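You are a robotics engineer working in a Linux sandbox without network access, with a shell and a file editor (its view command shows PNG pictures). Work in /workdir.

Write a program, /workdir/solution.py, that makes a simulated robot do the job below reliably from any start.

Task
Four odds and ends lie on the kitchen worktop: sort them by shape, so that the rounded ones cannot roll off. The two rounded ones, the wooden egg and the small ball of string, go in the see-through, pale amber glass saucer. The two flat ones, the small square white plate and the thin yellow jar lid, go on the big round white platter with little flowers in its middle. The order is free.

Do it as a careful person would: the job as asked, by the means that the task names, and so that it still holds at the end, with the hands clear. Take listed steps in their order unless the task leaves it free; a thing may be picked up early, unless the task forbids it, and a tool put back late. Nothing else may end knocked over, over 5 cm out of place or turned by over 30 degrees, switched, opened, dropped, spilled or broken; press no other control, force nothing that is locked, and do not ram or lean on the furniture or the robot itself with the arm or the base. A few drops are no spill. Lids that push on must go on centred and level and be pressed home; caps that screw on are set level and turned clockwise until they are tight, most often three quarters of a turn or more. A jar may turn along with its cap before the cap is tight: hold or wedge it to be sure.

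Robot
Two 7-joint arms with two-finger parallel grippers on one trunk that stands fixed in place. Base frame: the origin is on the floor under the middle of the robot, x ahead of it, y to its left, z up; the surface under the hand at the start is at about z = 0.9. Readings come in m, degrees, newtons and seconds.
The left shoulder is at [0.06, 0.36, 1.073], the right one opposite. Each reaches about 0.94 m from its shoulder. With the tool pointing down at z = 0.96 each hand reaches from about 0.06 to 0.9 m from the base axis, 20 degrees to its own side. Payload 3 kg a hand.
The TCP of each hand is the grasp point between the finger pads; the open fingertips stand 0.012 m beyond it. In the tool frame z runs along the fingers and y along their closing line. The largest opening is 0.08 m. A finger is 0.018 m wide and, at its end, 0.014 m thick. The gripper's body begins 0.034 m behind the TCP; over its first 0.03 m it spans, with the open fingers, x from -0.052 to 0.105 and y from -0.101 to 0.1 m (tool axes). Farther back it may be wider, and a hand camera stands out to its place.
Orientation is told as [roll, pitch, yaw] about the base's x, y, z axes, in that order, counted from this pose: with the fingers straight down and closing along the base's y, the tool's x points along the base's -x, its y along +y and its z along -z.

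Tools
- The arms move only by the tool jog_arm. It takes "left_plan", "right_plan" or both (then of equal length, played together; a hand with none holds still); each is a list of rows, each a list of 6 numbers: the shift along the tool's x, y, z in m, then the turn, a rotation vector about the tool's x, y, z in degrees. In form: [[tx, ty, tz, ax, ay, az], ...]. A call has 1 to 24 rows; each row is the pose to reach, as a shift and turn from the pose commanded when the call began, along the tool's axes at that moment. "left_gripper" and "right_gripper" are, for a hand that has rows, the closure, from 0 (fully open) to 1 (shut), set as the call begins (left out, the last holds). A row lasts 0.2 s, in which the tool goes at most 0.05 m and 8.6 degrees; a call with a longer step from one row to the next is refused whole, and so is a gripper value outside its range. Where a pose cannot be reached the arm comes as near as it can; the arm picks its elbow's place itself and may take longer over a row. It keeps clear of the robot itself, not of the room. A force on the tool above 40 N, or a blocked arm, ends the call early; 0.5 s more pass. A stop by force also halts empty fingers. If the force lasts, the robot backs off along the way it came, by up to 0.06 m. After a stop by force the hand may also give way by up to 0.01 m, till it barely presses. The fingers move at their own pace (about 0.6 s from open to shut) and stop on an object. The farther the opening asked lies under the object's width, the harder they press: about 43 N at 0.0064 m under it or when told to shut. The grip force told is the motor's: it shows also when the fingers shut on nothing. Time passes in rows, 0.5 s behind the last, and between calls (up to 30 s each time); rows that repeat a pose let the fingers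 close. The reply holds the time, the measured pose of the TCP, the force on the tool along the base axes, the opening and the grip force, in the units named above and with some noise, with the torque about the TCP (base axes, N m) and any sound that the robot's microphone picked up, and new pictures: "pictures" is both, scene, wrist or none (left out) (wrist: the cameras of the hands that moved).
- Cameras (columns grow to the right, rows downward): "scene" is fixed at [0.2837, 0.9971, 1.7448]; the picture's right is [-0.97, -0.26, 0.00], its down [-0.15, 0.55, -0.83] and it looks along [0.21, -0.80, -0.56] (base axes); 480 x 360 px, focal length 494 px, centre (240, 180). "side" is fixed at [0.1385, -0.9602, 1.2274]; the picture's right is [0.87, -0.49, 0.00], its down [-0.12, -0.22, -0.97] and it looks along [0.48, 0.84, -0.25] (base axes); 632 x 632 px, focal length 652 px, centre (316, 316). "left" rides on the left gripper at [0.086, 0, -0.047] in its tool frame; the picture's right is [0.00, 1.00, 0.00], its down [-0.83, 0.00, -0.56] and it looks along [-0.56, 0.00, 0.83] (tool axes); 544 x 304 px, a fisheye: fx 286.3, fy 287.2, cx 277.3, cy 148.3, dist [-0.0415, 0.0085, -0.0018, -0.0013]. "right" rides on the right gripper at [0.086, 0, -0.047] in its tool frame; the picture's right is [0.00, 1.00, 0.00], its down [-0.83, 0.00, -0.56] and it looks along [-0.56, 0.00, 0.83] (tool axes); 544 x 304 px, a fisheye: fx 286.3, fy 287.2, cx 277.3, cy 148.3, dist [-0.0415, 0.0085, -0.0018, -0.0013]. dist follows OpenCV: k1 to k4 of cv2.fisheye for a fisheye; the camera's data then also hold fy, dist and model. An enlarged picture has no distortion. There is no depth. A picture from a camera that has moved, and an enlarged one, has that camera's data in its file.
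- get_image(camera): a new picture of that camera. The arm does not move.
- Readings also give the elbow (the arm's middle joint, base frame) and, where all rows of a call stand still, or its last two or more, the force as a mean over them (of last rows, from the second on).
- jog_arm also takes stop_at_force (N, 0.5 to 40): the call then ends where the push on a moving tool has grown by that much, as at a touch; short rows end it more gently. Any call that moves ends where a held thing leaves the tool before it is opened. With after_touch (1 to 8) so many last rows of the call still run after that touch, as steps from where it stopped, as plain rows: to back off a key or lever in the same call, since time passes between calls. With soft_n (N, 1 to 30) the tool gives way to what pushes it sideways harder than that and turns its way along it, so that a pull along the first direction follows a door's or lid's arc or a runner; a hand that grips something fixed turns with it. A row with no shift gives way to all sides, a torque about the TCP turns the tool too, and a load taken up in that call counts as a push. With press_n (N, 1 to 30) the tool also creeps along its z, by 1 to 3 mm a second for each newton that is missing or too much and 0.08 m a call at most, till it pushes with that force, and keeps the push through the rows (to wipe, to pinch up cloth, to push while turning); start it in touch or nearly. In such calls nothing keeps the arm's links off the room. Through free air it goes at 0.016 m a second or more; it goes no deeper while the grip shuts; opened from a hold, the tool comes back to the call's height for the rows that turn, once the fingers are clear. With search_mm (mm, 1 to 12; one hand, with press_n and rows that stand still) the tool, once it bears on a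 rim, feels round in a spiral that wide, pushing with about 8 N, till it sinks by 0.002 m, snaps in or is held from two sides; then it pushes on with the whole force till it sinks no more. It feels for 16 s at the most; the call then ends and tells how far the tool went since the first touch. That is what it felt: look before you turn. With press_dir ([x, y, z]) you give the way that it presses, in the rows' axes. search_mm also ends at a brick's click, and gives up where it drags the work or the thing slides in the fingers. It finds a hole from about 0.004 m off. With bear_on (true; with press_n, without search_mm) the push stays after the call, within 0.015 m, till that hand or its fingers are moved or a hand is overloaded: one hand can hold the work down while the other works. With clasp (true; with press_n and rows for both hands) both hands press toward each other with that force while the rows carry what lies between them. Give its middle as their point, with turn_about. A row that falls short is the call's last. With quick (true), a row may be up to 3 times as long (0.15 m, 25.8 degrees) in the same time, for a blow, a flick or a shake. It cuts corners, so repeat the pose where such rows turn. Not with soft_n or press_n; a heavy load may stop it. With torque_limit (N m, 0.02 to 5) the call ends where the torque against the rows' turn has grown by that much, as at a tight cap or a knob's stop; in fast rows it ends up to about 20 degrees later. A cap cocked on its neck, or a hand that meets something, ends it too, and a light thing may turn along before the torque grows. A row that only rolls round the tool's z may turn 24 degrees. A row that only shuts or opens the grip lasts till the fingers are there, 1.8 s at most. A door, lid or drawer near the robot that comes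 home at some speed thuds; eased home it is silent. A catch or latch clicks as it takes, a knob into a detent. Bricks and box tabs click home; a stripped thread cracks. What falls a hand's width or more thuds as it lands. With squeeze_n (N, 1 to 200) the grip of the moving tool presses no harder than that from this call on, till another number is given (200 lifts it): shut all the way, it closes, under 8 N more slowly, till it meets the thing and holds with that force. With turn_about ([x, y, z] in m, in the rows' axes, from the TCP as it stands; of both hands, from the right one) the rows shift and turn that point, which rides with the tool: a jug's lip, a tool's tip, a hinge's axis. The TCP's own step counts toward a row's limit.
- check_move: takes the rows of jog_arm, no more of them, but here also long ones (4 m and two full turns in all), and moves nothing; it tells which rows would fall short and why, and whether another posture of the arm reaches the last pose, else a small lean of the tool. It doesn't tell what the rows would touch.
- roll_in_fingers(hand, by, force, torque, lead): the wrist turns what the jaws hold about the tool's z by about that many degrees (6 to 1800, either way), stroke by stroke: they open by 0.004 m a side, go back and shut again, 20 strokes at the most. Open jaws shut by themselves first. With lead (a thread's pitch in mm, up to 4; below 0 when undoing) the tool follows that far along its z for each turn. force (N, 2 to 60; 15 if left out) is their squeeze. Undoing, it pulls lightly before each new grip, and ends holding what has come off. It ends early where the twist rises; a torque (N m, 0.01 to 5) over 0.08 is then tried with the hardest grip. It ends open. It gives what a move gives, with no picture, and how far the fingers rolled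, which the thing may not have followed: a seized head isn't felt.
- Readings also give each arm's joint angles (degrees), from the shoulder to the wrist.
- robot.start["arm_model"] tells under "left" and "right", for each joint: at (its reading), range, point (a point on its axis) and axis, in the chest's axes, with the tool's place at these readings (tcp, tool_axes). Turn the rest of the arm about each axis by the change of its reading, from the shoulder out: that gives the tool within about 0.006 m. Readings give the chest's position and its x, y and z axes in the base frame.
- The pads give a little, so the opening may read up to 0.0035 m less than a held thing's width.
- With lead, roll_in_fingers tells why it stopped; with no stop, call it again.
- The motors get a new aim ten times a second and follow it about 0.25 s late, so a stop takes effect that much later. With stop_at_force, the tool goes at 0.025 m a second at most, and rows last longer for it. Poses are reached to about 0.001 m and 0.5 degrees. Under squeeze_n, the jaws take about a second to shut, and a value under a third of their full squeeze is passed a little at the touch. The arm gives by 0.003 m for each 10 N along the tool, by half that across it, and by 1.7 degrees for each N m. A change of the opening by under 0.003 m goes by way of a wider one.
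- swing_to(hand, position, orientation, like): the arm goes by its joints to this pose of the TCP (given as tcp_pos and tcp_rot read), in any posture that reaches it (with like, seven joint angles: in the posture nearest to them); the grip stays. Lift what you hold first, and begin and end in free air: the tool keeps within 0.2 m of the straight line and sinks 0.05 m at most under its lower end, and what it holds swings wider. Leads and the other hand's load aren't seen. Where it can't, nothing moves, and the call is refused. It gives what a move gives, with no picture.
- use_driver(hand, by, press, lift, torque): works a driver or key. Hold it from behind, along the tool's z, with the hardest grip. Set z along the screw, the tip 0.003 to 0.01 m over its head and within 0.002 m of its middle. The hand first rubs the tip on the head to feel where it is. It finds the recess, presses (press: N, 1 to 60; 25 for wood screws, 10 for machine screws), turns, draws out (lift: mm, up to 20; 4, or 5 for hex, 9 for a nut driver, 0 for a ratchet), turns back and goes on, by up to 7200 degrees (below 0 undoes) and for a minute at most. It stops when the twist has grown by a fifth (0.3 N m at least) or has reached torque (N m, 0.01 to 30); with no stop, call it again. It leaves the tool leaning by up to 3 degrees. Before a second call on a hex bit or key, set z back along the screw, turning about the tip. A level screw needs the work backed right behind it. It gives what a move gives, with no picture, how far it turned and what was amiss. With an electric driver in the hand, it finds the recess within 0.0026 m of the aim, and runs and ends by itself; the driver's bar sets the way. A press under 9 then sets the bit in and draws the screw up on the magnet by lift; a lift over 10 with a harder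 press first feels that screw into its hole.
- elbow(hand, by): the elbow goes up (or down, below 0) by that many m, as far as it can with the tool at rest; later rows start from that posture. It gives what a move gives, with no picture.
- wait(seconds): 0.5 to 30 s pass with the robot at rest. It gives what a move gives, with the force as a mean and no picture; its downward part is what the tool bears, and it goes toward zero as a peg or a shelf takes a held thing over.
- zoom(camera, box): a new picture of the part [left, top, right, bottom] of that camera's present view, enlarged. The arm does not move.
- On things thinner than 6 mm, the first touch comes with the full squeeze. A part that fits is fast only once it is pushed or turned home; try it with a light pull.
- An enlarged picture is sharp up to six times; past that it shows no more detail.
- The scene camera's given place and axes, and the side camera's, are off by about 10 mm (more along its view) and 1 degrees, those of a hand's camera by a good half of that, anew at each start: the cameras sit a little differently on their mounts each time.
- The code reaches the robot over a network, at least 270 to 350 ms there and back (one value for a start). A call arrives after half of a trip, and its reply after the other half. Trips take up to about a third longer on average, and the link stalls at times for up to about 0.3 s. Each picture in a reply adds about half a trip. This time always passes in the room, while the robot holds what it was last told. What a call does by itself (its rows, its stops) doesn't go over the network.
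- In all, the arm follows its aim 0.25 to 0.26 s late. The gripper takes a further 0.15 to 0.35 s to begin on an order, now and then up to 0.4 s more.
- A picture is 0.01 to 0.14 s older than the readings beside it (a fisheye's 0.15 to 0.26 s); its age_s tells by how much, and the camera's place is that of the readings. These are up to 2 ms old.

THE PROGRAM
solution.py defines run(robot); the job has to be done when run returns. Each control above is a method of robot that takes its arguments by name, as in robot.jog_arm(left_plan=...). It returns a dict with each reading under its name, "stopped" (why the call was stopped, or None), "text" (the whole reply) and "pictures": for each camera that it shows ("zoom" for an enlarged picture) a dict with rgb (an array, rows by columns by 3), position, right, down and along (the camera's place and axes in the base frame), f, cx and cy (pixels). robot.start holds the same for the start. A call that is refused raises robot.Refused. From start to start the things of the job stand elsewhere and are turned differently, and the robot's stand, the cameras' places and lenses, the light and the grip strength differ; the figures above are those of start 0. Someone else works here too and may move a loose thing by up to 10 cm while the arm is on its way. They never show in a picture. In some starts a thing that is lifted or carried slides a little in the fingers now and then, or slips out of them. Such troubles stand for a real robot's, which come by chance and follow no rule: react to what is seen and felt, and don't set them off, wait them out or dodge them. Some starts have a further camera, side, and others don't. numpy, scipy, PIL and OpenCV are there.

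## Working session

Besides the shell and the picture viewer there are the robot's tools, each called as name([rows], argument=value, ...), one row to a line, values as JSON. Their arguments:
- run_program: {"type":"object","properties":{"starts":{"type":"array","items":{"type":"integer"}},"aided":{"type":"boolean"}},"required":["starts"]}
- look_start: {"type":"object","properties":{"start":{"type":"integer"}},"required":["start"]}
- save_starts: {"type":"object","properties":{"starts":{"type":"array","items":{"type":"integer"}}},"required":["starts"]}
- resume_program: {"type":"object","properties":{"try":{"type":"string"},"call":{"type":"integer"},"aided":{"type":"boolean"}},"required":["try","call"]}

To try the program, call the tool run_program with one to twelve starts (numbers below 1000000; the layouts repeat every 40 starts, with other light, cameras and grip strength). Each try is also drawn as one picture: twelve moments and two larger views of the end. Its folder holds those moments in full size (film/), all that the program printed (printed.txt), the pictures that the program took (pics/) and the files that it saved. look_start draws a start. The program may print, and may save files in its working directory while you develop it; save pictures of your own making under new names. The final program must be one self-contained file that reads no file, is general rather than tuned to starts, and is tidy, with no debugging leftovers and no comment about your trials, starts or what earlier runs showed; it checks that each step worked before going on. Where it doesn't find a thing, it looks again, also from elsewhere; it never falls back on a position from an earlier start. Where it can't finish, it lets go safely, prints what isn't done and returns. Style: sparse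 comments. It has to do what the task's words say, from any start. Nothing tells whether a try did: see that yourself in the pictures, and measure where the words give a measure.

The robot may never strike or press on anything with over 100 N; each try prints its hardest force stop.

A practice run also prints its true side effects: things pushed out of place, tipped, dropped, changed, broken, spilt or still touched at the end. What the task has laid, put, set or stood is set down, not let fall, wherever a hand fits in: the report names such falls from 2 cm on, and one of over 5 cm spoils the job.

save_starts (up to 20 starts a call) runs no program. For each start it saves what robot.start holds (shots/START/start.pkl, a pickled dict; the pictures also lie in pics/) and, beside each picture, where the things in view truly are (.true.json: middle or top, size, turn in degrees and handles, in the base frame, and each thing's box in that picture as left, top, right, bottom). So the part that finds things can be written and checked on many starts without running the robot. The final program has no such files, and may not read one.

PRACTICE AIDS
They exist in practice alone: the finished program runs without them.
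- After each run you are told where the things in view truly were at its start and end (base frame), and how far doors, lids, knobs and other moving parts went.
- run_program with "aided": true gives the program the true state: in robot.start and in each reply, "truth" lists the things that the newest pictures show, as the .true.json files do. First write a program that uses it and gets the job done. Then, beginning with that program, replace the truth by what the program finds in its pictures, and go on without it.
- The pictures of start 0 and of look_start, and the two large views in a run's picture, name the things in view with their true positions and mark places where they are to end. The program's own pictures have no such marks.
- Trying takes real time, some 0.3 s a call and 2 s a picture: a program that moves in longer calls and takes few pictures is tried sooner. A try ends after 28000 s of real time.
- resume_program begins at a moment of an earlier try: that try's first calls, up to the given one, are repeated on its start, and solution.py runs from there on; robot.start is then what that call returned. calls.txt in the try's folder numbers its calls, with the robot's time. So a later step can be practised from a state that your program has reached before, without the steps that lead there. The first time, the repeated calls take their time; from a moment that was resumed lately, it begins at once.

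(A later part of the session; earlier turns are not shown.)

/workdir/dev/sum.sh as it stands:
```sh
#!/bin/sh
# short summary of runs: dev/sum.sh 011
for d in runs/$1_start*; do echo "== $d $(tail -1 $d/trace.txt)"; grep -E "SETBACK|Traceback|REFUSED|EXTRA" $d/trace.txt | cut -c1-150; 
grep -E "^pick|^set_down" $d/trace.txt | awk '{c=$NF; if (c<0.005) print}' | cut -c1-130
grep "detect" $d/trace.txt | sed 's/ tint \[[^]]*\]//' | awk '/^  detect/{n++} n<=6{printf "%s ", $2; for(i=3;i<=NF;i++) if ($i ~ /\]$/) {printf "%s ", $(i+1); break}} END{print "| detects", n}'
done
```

run_program(starts=[50,72,62,48,40,56,64,53], aided=true)

```text
start 50: the program did not end by itself; ended at 290 s after 136 calls; force stops 0; side effects: none; picture: runs/011_start50/film.png
truly, at the start (base frame, m): darning egg middle [0.757, -0.226, 0.92], turned 95.0 degrees; amber glass saucer middle [0.66, -0.02, 0.911], turned -176.0 degrees; small ball of kitchen string middle [0.922, -0.142, 0.921], turned -84.0 degrees; pulp tray middle [0.6, -0.21, 0.905], turned -180.0 degrees; floral cake platter middle [0.703, -0.428, 0.911], turned -180.0 degrees; spare jar lid middle [0.571, 0.293, 0.905], turned 44.0 degrees; cheese cube middle [0.66, 0.44, 0.919], turned 162.0 degrees; cheese cube middle [0.71, 0.44, 0.919], turned -171.0 degrees; murex shell middle [0.858, 0.016, 0.963], turned -118.0 degrees; small cheese board middle [0.71, 0.44, 0.904], turned -90.0 degrees; cheese cube middle [0.76, 0.44, 0.919], turned 171.0 degrees; wicker table mat middle [0.87, 0.035, 0.904], turned -180.0 degrees; cheese grater crank middle [0.737, 0.555, 1.042], turned to -0.1 degrees (shut 0.0, open 360.0); washing machine spin dial middle [0.539, 0.214, 0.774], turned to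 -0.0 degrees (shut 0.0, open 90.0); washing machine temperature dial middle [0.539, 0.139, 0.774], turned to -0.0 degrees (shut 0.0, open 210.0); washing machine start button middle [0.544, 0.294, 0.772], slid to -0.0 (shut 0.0, open 0.004)
truly, at the end (base frame, m): darning egg middle [0.757, -0.226, 0.92], turned 95.0 degrees; amber glass saucer middle [0.66, -0.02, 0.911], turned -176.0 degrees; small ball of kitchen string middle [0.922, -0.142, 0.921], turned -84.0 degrees; pulp tray middle [0.703, -0.47, 0.911], turned -180.0 degrees; floral cake platter middle [0.703, -0.428, 0.911], turned -180.0 degrees; spare jar lid middle [0.703, -0.373, 0.911], turned 96.0 degrees; red jar lid middle [0.955, -0.225, 0.911], turned -180.0 degrees; murex shell middle [0.858, 0.016, 0.963], turned -118.0 degrees; wicker table mat middle [0.87, 0.035, 0.904], turned -180.0 degrees; kitchen roll middle [0.998, -0.366, 1.082], turned 180.0 degrees; small glass jar middle [0.998, -0.366, 0.936], turned -180.0 degrees; red flower arrangement middle [1.068, -0.26, 1.096], turned 180.0 degrees; stoneware pot middle [1.072, -0.268, 0.967], turned -180.0 degrees; wooden cutlery tray middle [1.058, -0.024, 0.942], turned 180.0 degrees; dishwasher load dial middle [0.539, -0.149, 0.768], turned to 0.0 degrees (shut 0.0, open 90.0); honey dipper middle [0.869, -0.555, 1.087], turned -140.0 degrees
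truly, parts that move: cheese grater crank turns from 0 (shut) to 360 (open) degrees: -0.1 at the start, -0.1 to -0.1 on the way, -0.1 at the end; washing machine spin dial turns from 0 (shut) to 90 (open) degrees: -0 at the start, -0 to -0 on the way, -0 at the end; washing machine temperature dial turns from 0 (shut) to 210 (open) degrees: -0 at the start, -0 to -0 on the way, -0 at the end; washing machine start button slides from 0 (shut) to 4 (open) mm: -0 at the start, -0 to -0 on the way, -0 at the end; dishwasher programme dial turns from 0 (shut) to 210 (open) degrees: 0 at the start, 0 to 0 on the way, 0 at the end; left tilt-out flap turns from 0 (shut) to 40 (open) degrees: -0 at the start, -0 to -0 on the way, -0 at the end; washing machine programme dial turns from 0 (shut) to 210 (open) degrees: -0 at the start, -0 to -0 on the way, -0 at the end; dishwasher load dial turns from 0 (shut) to 90 (open) degrees: 0 at the start, 0 to 0 on the way, 0 at the end

start 72: the program ran to its end; ended at 547 s after 219 calls; force stops 0; side effects: none; picture: runs/011_start72/film.png
truly, at the start (base frame, m): darning egg middle [0.802, -0.213, 0.92], turned -30.0 degrees; amber glass saucer middle [0.684, 0.069, 0.911], turned -145.0 degrees; small ball of kitchen string middle [0.923, -0.155, 0.921], turned -96.0 degrees; pulp tray middle [0.659, -0.212, 0.905], turned -86.0 degrees; floral cake platter middle [0.753, -0.428, 0.911], turned -180.0 degrees; spare jar lid middle [0.637, 0.311, 0.905], turned -84.0 degrees; murex shell middle [0.908, 0.016, 0.963], turned -118.0 degrees; upturned steel saucepan middle [0.57, -0.663, 0.962], turned 156.0 degrees; cheese cube middle [0.71, 0.44, 0.919], turned 162.0 degrees; washing machine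 temperature dial middle [0.589, 0.139, 0.774], turned to -0.0 degrees (shut 0.0, open 210.0); washing machine spin dial middle [0.589, 0.214, 0.774], turned to -0.0 degrees (shut 0.0, open 90.0); cheese cube middle [0.76, 0.44, 0.919], turned -171.0 degrees; wicker table mat middle [0.92, 0.035, 0.904], turned -180.0 degrees; honey dipper middle [0.919, -0.555, 1.087], turned -140.0 degrees; small cheese board middle [0.76, 0.44, 0.904], turned -90.0 degrees; washing machine programme dial middle [0.589, 0.044, 0.772], turned to -0.0 degrees (shut 0.0, open 210.0)
truly, at the end (base frame, m): darning egg middle [0.701, 0.087, 0.925], turned -40.0 degrees; amber glass saucer middle [0.684, 0.069, 0.911], turned -145.0 degrees; small ball of kitchen string middle [0.649, 0.078, 0.926], turned -40.0 degrees; pulp tray middle [0.752, -0.466, 0.911], turned -87.0 degrees; floral cake platter middle [0.753, -0.428, 0.911], turned 180.0 degrees; spare jar lid middle [0.753, -0.369, 0.911], turned -55.0 degrees; left tilt-out flap middle [0.316, -0.563, 0.787], turned to -0.0 degrees (shut 0.0, open 40.0); upturned steel saucepan middle [0.57, -0.663, 0.962], turned 156.0 degrees; cheese cube middle [0.71, 0.44, 0.919], turned 162.0 degrees
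truly, parts that move: washing machine temperature dial turns from 0 (shut) to 210 (open) degrees: -0 at the start, -0 to -0 on the way, -0 at the end; washing machine spin dial turns from 0 (shut) to 90 (open) degrees: -0 at the start, -0 to -0 on the way, -0 at the end; washing machine programme dial turns from 0 (shut) to 210 (open) degrees: -0 at the start, -0 to -0 on the way, -0 at the end; cheese grater crank turns from 0 (shut) to 360 (open) degrees: -0.1 at the start, -0.1 to -0.1 on the way, -0.1 at the end; washing machine start button slides from 0 (shut) to 4 (open) mm: -0 at the start, -0 to -0 on the way, -0 at the end; left tilt-out flap turns from 0 (shut) to 40 (open) degrees: -0 at the start, -0 to -0 on the way, -0 at the end; dishwasher programme dial turns from 0 (shut) to 210 (open) degrees: 0 at the start, 0 to 0 on the way, 0 at the end; dishwasher load dial turns from 0 (shut) to 90 (open) degrees: 0 at the start, 0 to 0 on the way, 0 at the end
Setback: the hand met something above the ball of string.
Setback: the hand met something above the ball of string.
Setback: the hand met something above the ball of string.
Setback: the hand met something above the ball of string.
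Done: the square plate lies in its place, the platter.
Done: the yellow lid lies in its place, the platter.
Done: the wooden egg lies in its place, the glass saucer.
Done: the ball of string lies in its place, the glass saucer.

start 62: the program ran to its end; ended at 429 s after 170 calls; force stops 0; side effects: none; picture: runs/011_start62/film.png
truly, at the start (base frame, m): darning egg middle [0.905, -0.316, 0.92], turned 44.0 degrees; amber glass saucer middle [0.633, -0.063, 0.911], turned 180.0 degrees; small ball of kitchen string middle [0.78, -0.216, 0.921], turned -154.0 degrees; pulp tray middle [0.568, -0.213, 0.905], turned 1.0 degrees; floral cake platter middle [0.703, -0.428, 0.911], turned -180.0 degrees; spare jar lid middle [0.687, 0.105, 0.905], turned 35.0 degrees; murex shell middle [0.858, 0.016, 0.963], turned -118.0 degrees; wicker table mat middle [0.87, 0.035, 0.904], turned -180.0 degrees; honey dipper middle [0.869, -0.555, 1.087], turned -140.0 degrees; washing machine programme dial middle [0.539, 0.044, 0.772], turned to -0.0 degrees (shut 0.0, open 210.0); upturned steel saucepan middle [0.52, -0.663, 0.962], turned 156.0 degrees; washing machine temperature dial middle [0.539, 0.139, 0.774], turned to -0.0 degrees (shut 0.0, open 210.0)
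truly, at the end (base frame, m): darning egg middle [0.651, -0.045, 0.925], turned 118.0 degrees; amber glass saucer middle [0.633, -0.063, 0.911], turned 180.0 degrees; small ball of kitchen string middle [0.61, -0.088, 0.926], turned -124.0 degrees; pulp tray middle [0.703, -0.391, 0.911], turned 1.0 degrees; floral cake platter middle [0.703, -0.428, 0.911], turned -180.0 degrees; spare jar lid middle [0.702, -0.485, 0.911], turned 95.0 degrees; cheese cube middle [0.66, 0.44, 0.919], turned 162.0 degrees; upturned steel saucepan middle [0.52, -0.663, 0.962], turned 156.0 degrees; cheese saucer middle [0.64, 0.57, 0.907], turned -90.0 degrees; left tilt-out flap middle [0.266, -0.563, 0.787], turned to -0.0 degrees (shut 0.0, open 40.0); dishwasher programme dial middle [0.539, -0.429, 0.782], turned to 0.0 degrees (shut 0.0, open 210.0); cheese grater crank middle [0.737, 0.555, 1.042], turned to -0.1 degrees (shut 0.0, open 360.0); cheese cube middle [0.71, 0.44, 0.919], turned -171.0 degrees; small cheese board middle [0.71, 0.44, 0.904], turned -90.0 degrees
truly, parts that move: washing machine programme dial turns from 0 (shut) to 210 (open) degrees: -0 at the start, -0 to -0 on the way, -0 at the end; washing machine temperature dial turns from 0 (shut) to 210 (open) degrees: -0 at the start, -0 to -0 on the way, -0 at the end; washing machine spin dial turns from 0 (shut) to 90 (open) degrees: -0 at the start, -0 to -0 on the way, -0 at the end; dishwasher programme dial turns from 0 (shut) to 210 (open) degrees: 0 at the start, 0 to 0 on the way, 0 at the end; left tilt-out flap turns from 0 (shut) to 40 (open) degrees: -0 at the start, -0 to -0 on the way, -0 at the end; cheese grater crank turns from 0 (shut) to 360 (open) degrees: -0.1 at the start, -0.1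 to -0.1 on the way, -0.1 at the end; washing machine start button slides from 0 (shut) to 4 (open) mm: -0 at the start, -0 to -0 on the way, -0 at the end; dishwasher load dial turns from 0 (shut) to 90 (open) degrees: 0 at the start, 0 to 0 on the way, 0 at the end
Done: the square plate lies in its place, the platter.
Done: the yellow lid lies in its place, the platter.
Done: the wooden egg lies in its place, the glass saucer.
Done: the ball of string lies in its place, the glass saucer.

start 48: the program ran to its end; ended at 511 s after 184 calls; force stops 0; side effects: none; picture: runs/011_start48/film.png
truly, at the start (base frame, m): darning egg middle [0.85, -0.218, 0.92], turned -114.0 degrees; amber glass saucer middle [0.633, -0.063, 0.911], turned 180.0 degrees; small ball of kitchen string middle [0.899, -0.342, 0.921], turned 107.0 degrees; pulp tray middle [0.6, -0.21, 0.905], turned -180.0 degrees; floral cake platter middle [0.703, -0.428, 0.911], turned -180.0 degrees; spare jar lid middle [0.662, 0.318, 0.905], turned -16.0 degrees; dishwasher programme dial middle [0.539, -0.429, 0.782], turned to 0.0 degrees (shut 0.0, open 210.0); washing machine programme dial middle [0.539, 0.044, 0.772], turned to -0.0 degrees (shut 0.0, open 210.0); upturned steel saucepan middle [0.52, -0.663, 0.962], turned 156.0 degrees; washing machine temperature dial middle [0.539, 0.139, 0.774], turned to -0.0 degrees (shut 0.0, open 210.0); dishwasher load dial middle [0.539, -0.149, 0.768], turned to 0.0 degrees (shut 0.0, open 90.0)
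truly, at the end (base frame, m): darning egg middle [0.656, -0.072, 0.925], turned -114.0 degrees; amber glass saucer middle [0.633, -0.063, 0.911], turned -180.0 degrees; small ball of kitchen string middle [0.605, -0.049, 0.926], turned 122.0 degrees; pulp tray middle [0.743, -0.428, 0.911], turned -180.0 degrees; floral cake platter middle [0.703, -0.428, 0.911], turned -180.0 degrees; spare jar lid middle [0.645, -0.427, 0.911], turned -61.0 degrees; cheese cube middle [0.66, 0.44, 0.919], turned 162.0 degrees; upturned steel saucepan middle [0.52, -0.663, 0.962], turned 156.0 degrees; cheese saucer middle [0.64, 0.57, 0.907], turned -90.0 degrees; cheese grater crank middle [0.737, 0.555, 1.042], turned to -0.1 degrees (shut 0.0, open 360.0); dishwasher programme dial middle [0.539, -0.429, 0.782], turned to 0.0 degrees (shut 0.0, open 210.0); left tilt-out flap middle [0.266, -0.563, 0.787], turned to -0.0 degrees (shut 0.0, open 40.0); cheese cube middle [0.71, 0.44, 0.919], turned -171.0 degrees; small cheese board middle [0.71, 0.44, 0.904], turned -90.0 degrees
truly, parts that move: dishwasher programme dial turns from 0 (shut) to 210 (open) degrees: 0 at the start, 0 to 0 on the way, 0 at the end; washing machine programme dial turns from 0 (shut) to 210 (open) degrees: -0 at the start, -0 to -0 on the way, -0 at the end; washing machine temperature dial turns from 0 (shut) to 210 (open) degrees: -0 at the start, -0 to -0 on the way, -0 at the end; dishwasher load dial turns from 0 (shut) to 90 (open) degrees: 0 at the start, 0 to 0 on the way, 0 at the end; washing machine spin dial turns from 0 (shut) to 90 (open) degrees: -0 at the start, -0 to -0 on the way, -0 at the end; left tilt-out flap turns from 0 (shut) to 40 (open) degrees: -0 at the start, -0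 to -0 on the way, -0 at the end; cheese grater crank turns from 0 (shut) to 360 (open) degrees: -0.1 at the start, -0.1 to -0.1 on the way, -0.1 at the end; washing machine start button slides from 0 (shut) to 4 (open) mm: -0 at the start, -0 to -0 on the way, -0 at the end
Done: the square plate lies in its place, the platter.
Done: the yellow lid lies in its place, the platter.
Done: the wooden egg lies in its place, the glass saucer.
Done: the ball of string lies in its place, the glass saucer.

start 40: the program ran to its end; ended at 532 s after 205 calls; force stops 0; side effects: none; picture: runs/011_start40/film.png
truly, at the start (base frame, m): darning egg middle [0.78, -0.189, 0.92], turned 176.0 degrees; amber glass saucer middle [0.606, -0.021, 0.911], turned 14.0 degrees; small ball of kitchen string middle [0.911, -0.317, 0.921], turned -14.0 degrees; pulp tray middle [0.6, -0.21, 0.905], turned -180.0 degrees; floral cake platter middle [0.703, -0.428, 0.911], turned -180.0 degrees; spare jar lid middle [0.575, 0.299, 0.905], turned -11.0 degrees; upturned steel saucepan middle [0.52, -0.663, 0.962], turned 156.0 degrees; dishwasher programme dial middle [0.539, -0.429, 0.782], turned to 0.0 degrees (shut 0.0, open 210.0); honey dipper middle [0.869, -0.555, 1.087], turned -140.0 degrees; washing machine programme dial middle [0.539, 0.044, 0.772], turned to -0.0 degrees (shut 0.0, open 210.0); washing machine temperature dial middle [0.539, 0.139, 0.774], turned to -0.0 degrees (shut 0.0, open 210.0); small cream pot lid middle [0.471, -0.825, 0.989], turned -152.0 degrees; red patterned draining mat middle [0.528, -0.788, 0.913], turned -180.0 degrees; washing machine spin dial middle [0.539, 0.214, 0.774], turned to -0.0 degrees (shut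 0.0, open 90.0)
truly, at the end (base frame, m): darning egg middle [0.606, 0.004, 0.925], turned -178.0 degrees; amber glass saucer middle [0.606, -0.021, 0.911], turned 14.0 degrees; small ball of kitchen string middle [0.632, -0.048, 0.926], turned -30.0 degrees; pulp tray middle [0.703, -0.468, 0.911], turned 179.0 degrees; floral cake platter middle [0.703, -0.428, 0.911], turned 180.0 degrees; spare jar lid middle [0.702, -0.383, 0.917], turned 33.0 degrees; cheese cube middle [0.66, 0.44, 0.919], turned 162.0 degrees; upturned steel saucepan middle [0.52, -0.663, 0.962], turned 156.0 degrees; cheese saucer middle [0.64, 0.57, 0.907], turned -90.0 degrees; cheese grater crank middle [0.737, 0.555, 1.042], turned to -0.1 degrees (shut 0.0, open 360.0); dishwasher programme dial middle [0.539, -0.429, 0.782], turned to 0.0 degrees (shut 0.0, open 210.0); left tilt-out flap middle [0.266, -0.563, 0.787], turned to -0.0 degrees (shut 0.0, open 40.0); cheese cube middle [0.71, 0.44, 0.919], turned -171.0 degrees; small cheese board middle [0.71, 0.44, 0.904], turned -90.0 degrees
truly, parts that move: dishwasher programme dial turns from 0 (shut) to 210 (open) degrees: 0 at the start, 0 to 0 on the way, 0 at the end; washing machine programme dial turns from 0 (shut) to 210 (open) degrees: -0 at the start, -0 to -0 on the way, -0 at the end; washing machine temperature dial turns from 0 (shut) to 210 (open) degrees: -0 at the start, -0 to -0 on the way, -0 at the end; washing machine spin dial turns from 0 (shut) to 90 (open) degrees: -0 at the start, -0 to -0 on the way, -0 at the end; left tilt-out flap turns from 0 (shut) to 40 (open) degrees: -0 at the start, -0 to -0 on the way, -0 at the end; cheese grater crank turns from 0 (shut) to 360 (open) degrees: -0.1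 at the start, -0.1 to -0.1 on the way, -0.1 at the end; washing machine start button slides from 0 (shut) to 4 (open) mm: -0 at the start, -0 to -0 on the way, -0 at the end; dishwasher load dial turns from 0 (shut) to 90 (open) degrees: 0 at the start, 0 to 0 on the way, 0 at the end
Setback: the square plate is not in the fingers.
Done: the square plate lies in its place, the platter.
Done: the yellow lid lies in its place, the platter.
Done: the wooden egg lies in its place, the glass saucer.
Done: the ball of string lies in its place, the glass saucer.

start 56: the program ran to its end; ended at 386 s after 182 calls; force stops 0; side effects: none; picture: runs/011_start56/film.png
truly, at the start (base frame, m): darning egg middle [0.75, -0.202, 0.92], turned -109.0 degrees; amber glass saucer middle [0.62, -0.061, 0.911], turned -173.0 degrees; small ball of kitchen string middle [0.907, -0.321, 0.921], turned -128.0 degrees; pulp tray middle [0.6, -0.21, 0.905], turned -180.0 degrees; floral cake platter middle [0.703, -0.428, 0.911], turned -180.0 degrees; spare jar lid middle [0.621, 0.276, 0.905], turned -10.0 degrees; honey dipper middle [0.869, -0.555, 1.087], turned -140.0 degrees; upturned steel saucepan middle [0.52, -0.663, 0.962], turned 156.0 degrees; murex shell middle [0.858, 0.016, 0.963], turned -118.0 degrees; washing machine temperature dial middle [0.539, 0.139, 0.774], turned to -0.0 degrees (shut 0.0, open 210.0); washing machine programme dial middle [0.539, 0.044, 0.772], turned to -0.0 degrees (shut 0.0, open 210.0); dishwasher programme dial middle [0.539, -0.429, 0.782], turned to 0.0 degrees (shut 0.0, open 210.0); pottery dove middle [0.9, -0.62, 1.118], turned -138.0 degrees; wicker table mat middle [0.87, 0.035, 0.904],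 turned -180.0 degrees; washing machine spin dial middle [0.539, 0.214, 0.774], turned to -0.0 degrees (shut 0.0, open 90.0)
truly, at the end (base frame, m): darning egg middle [0.637, -0.048, 0.925], turned -109.0 degrees; amber glass saucer middle [0.62, -0.061, 0.911], turned -173.0 degrees; small ball of kitchen string middle [0.59, -0.072, 0.926], turned -82.0 degrees; pulp tray middle [0.729, -0.401, 0.911], turned 135.0 degrees; floral cake platter middle [0.703, -0.428, 0.911], turned 180.0 degrees; spare jar lid middle [0.661, -0.469, 0.911], turned -10.0 degrees; cheese cube middle [0.66, 0.44, 0.919], turned 162.0 degrees; upturned steel saucepan middle [0.52, -0.663, 0.962], turned 156.0 degrees; cheese saucer middle [0.64, 0.57, 0.907], turned -90.0 degrees; dishwasher programme dial middle [0.539, -0.429, 0.782], turned to 0.0 degrees (shut 0.0, open 210.0); cheese grater crank middle [0.737, 0.555, 1.042], turned to -0.1 degrees (shut 0.0, open 360.0); left tilt-out flap middle [0.266, -0.563, 0.787], turned to -0.0 degrees (shut 0.0, open 40.0); cheese cube middle [0.71, 0.44, 0.919], turned -171.0 degrees; small cheese board middle [0.71, 0.44, 0.904], turned -90.0 degrees
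truly, parts that move: washing machine temperature dial turns from 0 (shut) to 210 (open) degrees: -0 at the start, -0 to -0 on the way, -0 at the end; washing machine programme dial turns from 0 (shut) to 210 (open) degrees: -0 at the start, -0 to -0 on the way, -0 at the end; dishwasher programme dial turns from 0 (shut) to 210 (open) degrees: 0 at the start, 0 to 0 on the way, 0 at the end; washing machine spin dial turns from 0 (shut) to 90 (open) degrees: -0 at the start, -0 to -0 on the way, -0 at the end; left tilt-out flap turns from 0 (shut) to 40 (open) degrees: -0 at the start, -0 to -0 on the way, -0 at the end; cheese grater crank turns from 0 (shut) to 360 (open) degrees: -0.1 at the start, -0.1 to -0.1 on the way, -0.1 at the end; washing machine start button slides from 0 (shut) to 4 (open) mm: -0 at the start, -0 to -0 on the way, -0 at the end; dishwasher load dial turns from 0 (shut) to 90 (open) degrees: 0 at the start, 0 to 0 on the way, 0 at the end
Done: the square plate lies in its place, the platter.
Done: the yellow lid lies in its place, the platter.
Done: the wooden egg lies in its place, the glass saucer.
Done: the ball of string lies in its place, the glass saucer.

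start 64: the program ran to its end; ended at 381 s after 158 calls; force stops 0; side effects: none; picture: runs/011_start64/film.png
truly, at the start (base frame, m): darning egg middle [0.578, 0.324, 0.92], turned 2.0 degrees; amber glass saucer middle [0.324, 0.526, 0.911], turned -39.0 degrees; small ball of kitchen string middle [0.624, 0.403, 0.921], turned -97.0 degrees; pulp tray middle [0.477, 0.439, 0.905], turned -163.0 degrees; floral cake platter middle [0.764, 0.23, 0.911], turned -135.0 degrees; spare jar lid middle [0.223, 0.701, 0.905], turned 107.0 degrees; murex shell middle [0.561, 0.653, 0.963], turned -73.0 degrees; wicker table mat middle [0.555, 0.675, 0.904], turned -135.0 degrees; upturned steel saucepan middle [0.801, -0.066, 0.962], turned -159.0 degrees; dishwasher programme dial middle [0.649, 0.113, 0.782], turned to 0.0 degrees (shut 0.0, open 210.0); washing machine programme dial middle [0.315, 0.448, 0.772], turned to -0.0 degrees (shut 0.0, open 210.0); washing machine temperature dial middle [0.248, 0.515, 0.774], turned to -0.0 degrees (shut 0.0, open 210.0); washing machine spin dial middle [0.195, 0.568, 0.774], turned to -0.0 degrees (shut 0.0, open 90.0); dishwasher start button middle [0.416, 0.353, 0.755], slid to -0.0 (shut 0.0, open 0.004); dishwasher load dial middle [0.451, 0.311, 0.768], turned to 0.0 degrees (shut 0.0, open 90.0); left tilt-out flap middle [0.55, -0.175, 0.787], turned to -0.0 degrees (shut 0.0, open 40.0)
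truly, at the end (base frame, m): darning egg middle [0.323, 0.552, 0.925], turned 1.0 degrees; amber glass saucer middle [0.324, 0.526, 0.911], turned -39.0 degrees; small ball of kitchen string middle [0.337, 0.491, 0.926], turned -156.0 degrees; pulp tray middle [0.765, 0.191, 0.911], turned -177.0 degrees; floral cake platter middle [0.764, 0.23, 0.911], turned -135.0 degrees; spare jar lid middle [0.764, 0.289, 0.911], turned 137.0 degrees; murex shell middle [0.561, 0.653, 0.963], turned -73.0 degrees; washing machine programme dial middle [0.315, 0.448, 0.772], turned to -0.0 degrees (shut 0.0, open 210.0); dishwasher load dial middle [0.451, 0.311, 0.768], turned to 0.0 degrees (shut 0.0, open 90.0); dishwasher start button middle [0.416, 0.353, 0.755], slid to -0.0 (shut 0.0, open 0.004); watering can middle [0.405, -0.697, 0.905], turned -171.0 degrees; right tilt-out flap middle [0.214, -0.51, 0.787], turned to -0.0 degrees (shut 0.0, open 40.0); wicker table mat middle [0.555, 0.675, 0.904], turned -135.0 degrees
truly, parts that move: dishwasher programme dial turns from 0 (shut) to 210 (open) degrees: 0 at the start, 0 to 0 on the way, 0 at the end; washing machine programme dial turns from 0 (shut) to 210 (open) degrees: -0 at the start, -0 to -0 on the way, -0 at the end; washing machine temperature dial turns from 0 (shut) to 210 (open) degrees: -0 at the start, -0 to -0 on the way, -0 at the end; washing machine spin dial turns from 0 (shut) to 90 (open) degrees: -0 at the start, -0 to -0 on the way, -0 at the end; dishwasher start button slides from 0 (shut) to 4 (open) mm: -0 at the start, -0 to -0 on the way, -0 at the end; dishwasher load dial turns from 0 (shut) to 90 (open) degrees: 0 at the start, 0 to 0 on the way, 0 at the end; left tilt-out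 flap turns from 0 (shut) to 40 (open) degrees: -0 at the start, -0 to -0 on the way, -0 at the end; right tilt-out flap turns from 0 (shut) to 40 (open) degrees: -0 at the start, -0 to -0 on the way, -0 at the end
Done: the square plate lies in its place, the platter.
Done: the yellow lid lies in its place, the platter.
Done: the wooden egg lies in its place, the glass saucer.
Done: the ball of string lies in its place, the glass saucer.

start 53: the program ran to its end; ended at 557 s after 225 calls; force stops 0; side effects: darning egg tipped; picture: runs/011_start53/film.png
truly, at the start (base frame, m): darning egg middle [0.71, -0.223, 0.92], turned 176.0 degrees; amber glass saucer middle [0.606, -0.056, 0.911], turned -87.0 degrees; small ball of kitchen string middle [0.865, -0.196, 0.921], turned 141.0 degrees; pulp tray middle [0.6, -0.21, 0.905], turned -180.0 degrees; floral cake platter middle [0.703, -0.428, 0.911], turned -180.0 degrees; spare jar lid middle [0.72, 0.254, 0.905], turned -86.0 degrees; murex shell middle [0.858, 0.016, 0.963], turned -118.0 degrees; dishwasher programme dial middle [0.539, -0.429, 0.782], turned to 0.0 degrees (shut 0.0, open 210.0); upturned steel saucepan middle [0.52, -0.663, 0.962], turned 156.0 degrees; honey dipper middle [0.869, -0.555, 1.087], turned -140.0 degrees; wicker table mat middle [0.87, 0.035, 0.904], turned -180.0 degrees; dishwasher load dial middle [0.539, -0.149, 0.768], turned to 0.0 degrees (shut 0.0, open 90.0); washing machine temperature dial middle [0.539, 0.139, 0.774], turned to -0.0 degrees (shut 0.0, open 210.0); cheese cube middle [0.66, 0.44, 0.919], turned 162.0 degrees; washing machine programme dial middle [0.539, 0.044, 0.772], turned to -0.0 degrees (shut 0.0, open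 210.0); washing machine spin dial middle [0.539, 0.214, 0.774], turned to -0.0 degrees (shut 0.0, open 90.0)
truly, at the end (base frame, m): darning egg middle [0.616, -0.034, 0.925], turned -5.0 degrees; amber glass saucer middle [0.606, -0.056, 0.911], turned -87.0 degrees; small ball of kitchen string middle [0.583, -0.078, 0.926], turned 171.0 degrees; pulp tray middle [0.682, -0.374, 0.915], turned -179.0 degrees; floral cake platter middle [0.703, -0.428, 0.911], turned -180.0 degrees; spare jar lid middle [0.68, -0.478, 0.911], turned -50.0 degrees; cheese cube middle [0.66, 0.44, 0.919], turned 162.0 degrees; upturned steel saucepan middle [0.52, -0.663, 0.962], turned 156.0 degrees; cheese saucer middle [0.64, 0.57, 0.907], turned -90.0 degrees; cheese grater crank middle [0.737, 0.555, 1.042], turned to -0.1 degrees (shut 0.0, open 360.0); dishwasher programme dial middle [0.539, -0.429, 0.782], turned to 0.0 degrees (shut 0.0, open 210.0); left tilt-out flap middle [0.266, -0.563, 0.787], turned to -0.0 degrees (shut 0.0, open 40.0); cheese cube middle [0.71, 0.44, 0.919], turned -171.0 degrees; small cheese board middle [0.71, 0.44, 0.904], turned -90.0 degrees
truly, parts that move: dishwasher programme dial turns from 0 (shut) to 210 (open) degrees: 0 at the start, 0 to 0 on the way, 0 at the end; dishwasher load dial turns from 0 (shut) to 90 (open) degrees: 0 at the start, 0 to 0 on the way, 0 at the end; washing machine temperature dial turns from 0 (shut) to 210 (open) degrees: -0 at the start, -0 to -0 on the way, -0 at the end; washing machine programme dial turns from 0 (shut) to 210 (open) degrees: -0 at the start, -0 to -0 on the way, -0 at the end; washing machine spin dial turns from 0 (shut) to 90 (open) degrees: -0 at the start, -0 to -0 on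 the way, -0 at the end; left tilt-out flap turns from 0 (shut) to 40 (open) degrees: -0 at the start, -0 to -0 on the way, -0 at the end; cheese grater crank turns from 0 (shut) to 360 (open) degrees: -0.1 at the start, -0.1 to -0.1 on the way, -0.1 at the end; washing machine start button slides from 0 (shut) to 4 (open) mm: -0 at the start, -0 to -0 on the way, -0 at the end
Setback: the right arm did not get through: stopped in row 18 (right hand): the held thing left the tool; the commanded pose is now the measured one.
Setback: the yellow lid is no longer where it was.
Setback: the right arm did not get through: stopped in row 11 (right hand): the held thing left the tool; the commanded pose is now the measured one.
Done: the square plate lies in its place, the platter.
Done: the yellow lid lies in its place, the platter.
Done: the wooden egg lies in its place, the glass saucer.
Done: the ball of string lies in its place, the glass saucer.
```

```bash
cd /workdir; ls -la runs/011_start50; cat runs/011_start50/printed.txt; tail -8 runs/011_start50/calls.txt | cut -c1-250; dev/sum.sh 011 2>&1 | cut -c1-160
```

```text
total 1904
drwxr-xr-x  4 agent agent    4096 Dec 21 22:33 .
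drwxr-xr-x 28 agent agent    4096 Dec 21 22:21 ..
-rw-r--r--  1 agent agent    2530 Jan  1  1970 calls.txt
drwxr-xr-x  2 agent agent    4096 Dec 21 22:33 film
-rw-r--r--  1 agent agent 1853302 Jan  1  1970 film.png
drwxr-xr-x  2 agent agent    4096 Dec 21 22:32 pics
-rw-r--r--  1 agent agent       0 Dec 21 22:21 printed.txt
-rw-r--r--  1 agent agent   69943 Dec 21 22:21 solution.py
129 279.2 s zoom
130 281.1 s jog_arm
131 281.4 s zoom
132 284.1 s check_move
133 287.3 s jog_arm
134 287.6 s zoom
135 289.4 s jog_arm
136 289.7 s zoom
== runs/011_start40 END cpu 184 views 55 calls 205 t 531.8
SETBACK the square plate is not in the fingers
platter 0.68 saucer 0.70 plate 0.70 lid 0.70 egg 0.55 string 0.62 | detects 43
== runs/011_start48 END cpu 185 views 49 calls 184 t 511.0
platter 0.65 saucer 0.66 plate 0.69 lid 0.63 egg 0.52 string 0.36 | detects 41
tail: cannot open 'runs/011_start50/trace.txt' for reading: No such file or directory
== runs/011_start50 
grep: runs/011_start50/trace.txt: No such file or directory
grep: runs/011_start50/trace.txt: No such file or directory
grep: runs/011_start50/trace.txt: No such file or directory
| detects 
== runs/011_start53 END cpu 137 views 59 calls 225 t 557.1
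SETBACK the right arm did not get through: stopped in row 18 (right hand): the held thing left the tool; the commanded pose is now the measured one
SETBACK the yellow lid is no longer where it was
SETBACK the right arm did not get through: stopped in row 11 (right hand): the held thing left the tool; the commanded pose is now the measured one
platter 0.69 saucer 0.69 plate 0.72 lid 0.78 egg 0.68 string 0.63 | detects 45
== runs/011_start56 END cpu 108 views 45 calls 182 t 385.4
platter 0.67 saucer 0.65 plate 0.72 lid 0.78 egg 0.61 string 0.67 | detects 35
== runs/011_start62 END cpu 174 views 48 calls 170 t 429.2
platter 0.66 saucer 0.66 plate 0.73 lid 0.78 egg 0.53 string 0.70 | detects 38
== runs/011_start64 END cpu 105 views 44 calls 158 t 380.5
platter 0.57 saucer 0.52 plate 0.72 lid 0.21 egg 0.58 string 0.54 | detects 34
== runs/011_start72 END cpu 127 views 59 calls 219 t 546.6
SETBACK the hand met something above the ball of string
SETBACK the hand met something above the ball of string
SETBACK the hand met something above the ball of string
SETBACK the hand met something above the ball of string
set_down @107 t228.8 [0.752, -0.367, 0.92] [84.0, 0.0, 0.0] spot [0.752, -0.367, 0.906, 1.047, 0.0, 0.0] clear 0.004
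platter 0.69 saucer 0.71 plate 0.74 lid 0.77 egg 0.62 string 0.65 | detects 45
```

View /workdir/runs/011_start50/film.png

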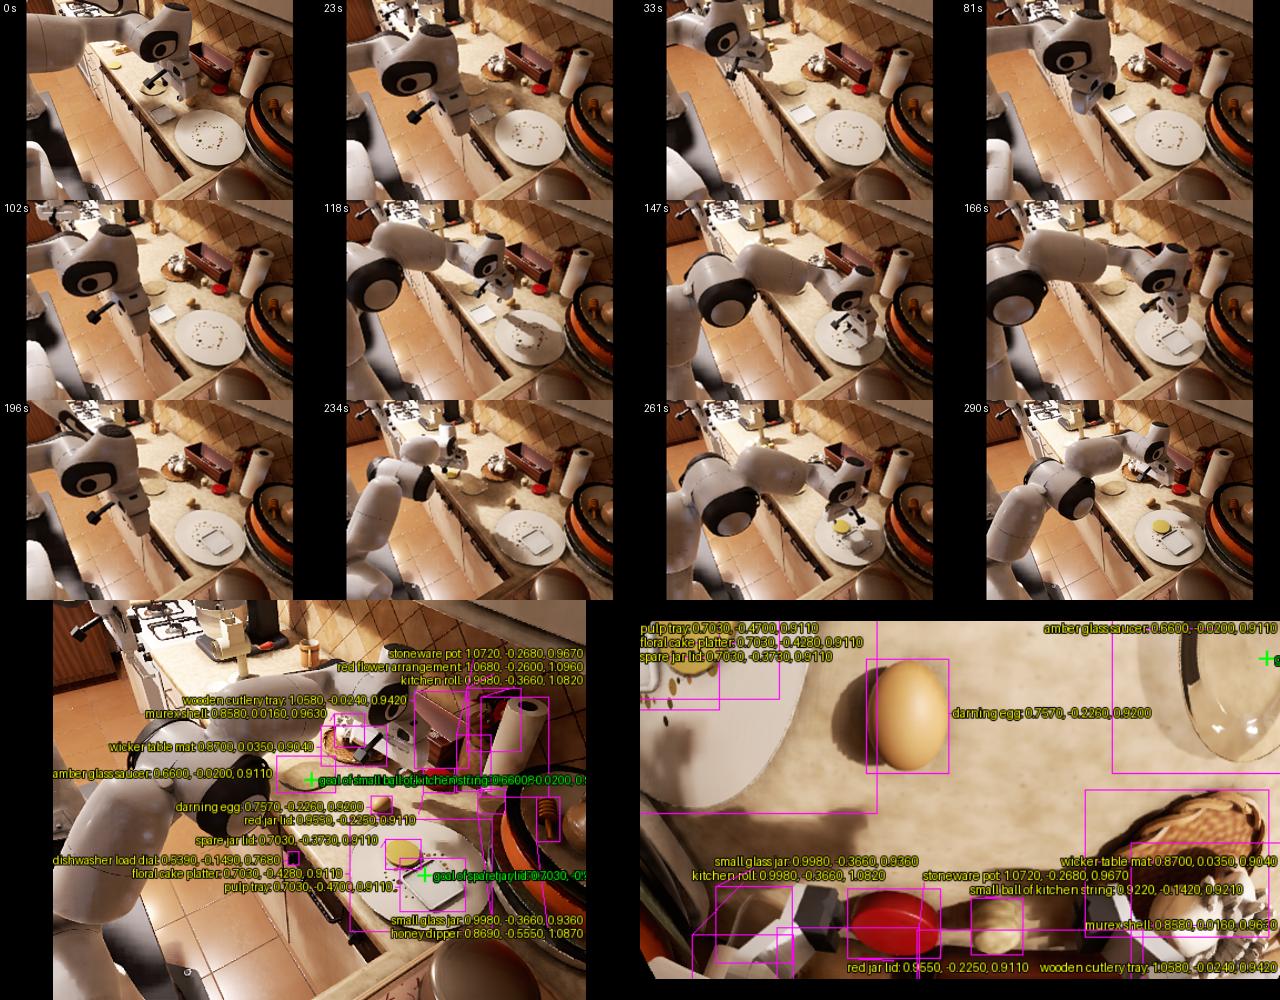

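```bash
cd /workdir && free -m; cat /sys/fs/cgroup/memory.max /sys/fs/cgroup/memory.peak /sys/fs/cgroup/memory.events 2>&1; dmesg 2>&1 | tail -5; nproc; ls -la --time-style=full-iso runs/011_start*/printed.txt runs/011_start*/trace.txt; ls runs/011_start50/pics | tail -4; ps aux --sort=-rss | head -5; df -h /workdir /tmp
```

```text
               total        used        free      shared  buff/cache   available
Mem:            3987         255        3836          13          37        3731
Swap:              0           0           0
cat: /sys/fs/cgroup/memory.max: No such file or directory
cat: /sys/fs/cgroup/memory.peak: No such file or directory
cat: /sys/fs/cgroup/memory.events: No such file or directory
bash: line 95: dmesg: command not found
2
-rw-r--r-- 1 agent agent   277 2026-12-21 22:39:25.083730190 +0000 runs/011_start40/printed.txt
-rw-r--r-- 1 agent agent 18021 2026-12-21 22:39:25.090845429 +0000 runs/011_start40/trace.txt
-rw-r--r-- 1 agent agent   228 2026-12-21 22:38:48.987728946 +0000 runs/011_start48/printed.txt
-rw-r--r-- 1 agent agent 16597 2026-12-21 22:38:48.991774332 +0000 runs/011_start48/trace.txt
-rw-r--r-- 1 agent agent     0 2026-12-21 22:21:12.215692525 +0000 runs/011_start50/printed.txt
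-rw-r--r-- 1 agent agent   579 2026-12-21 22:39:10.299729680 +0000 runs/011_start53/printed.txt
-rw-r--r-- 1 agent agent 20332 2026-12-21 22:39:10.306571609 +0000 runs/011_start53/trace.txt
-rw-r--r-- 1 agent agent   228 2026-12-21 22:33:36.843718188 +0000 runs/011_start56/printed.txt
-rw-r--r-- 1 agent agent 16406 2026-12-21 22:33:36.848100449 +0000 runs/011_start56/trace.txt
-rw-r--r-- 1 agent agent   228 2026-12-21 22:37:42.971726671 +0000 runs/011_start62/printed.txt
-rw-r--r-- 1 agent agent 14664 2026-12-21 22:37:42.975295298 +0000 runs/011_start62/trace.txt
-rw-r--r-- 1 agent agent   228 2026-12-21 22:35:35.883722291 +0000 runs/011_start64/printed.txt
-rw-r--r-- 1 agent agent 13713 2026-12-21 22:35:35.896555019 +0000 runs/011_start64/trace.txt
-rw-r--r-- 1 agent agent   460 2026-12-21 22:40:49.995733116 +0000 runs/011_start72/printed.txt
-rw-r--r-- 1 agent agent 19881 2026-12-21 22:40:50.002199531 +0000 runs/011_start72/trace.txt
161_zoom.json
161_zoom.png
163_zoom.json
163_zoom.png
USER       PID %CPU %MEM    VSZ   RSS TTY      STAT START   TIME COMMAND
root         1  0.4  0.3  67588 13416 ?        S<Ll 17:36   1:32 /process_api --firecracker-init --addr 0.0.0.0:2024 --max-ws-buffer-size 32768 --block-local-connections --log-vsock-port 5002 --control-vsock-port 5001 --listen-vsock-port 2024 --tcp-readiness-only --auth-required
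agent    13947  0.0  0.1   7112  4224 ?        R    22:55   0:00 ps aux --sort=-rss
agent      447  0.0  0.0   6040  3448 ?        Ss   17:36   0:00 bash /dev/fd/3
Filesystem      Size  Used Avail Use% Mounted on
/dev/vda        252G  3.0G   79G   4% /
/dev/vda        252G  3.0G   79G   4% /
```

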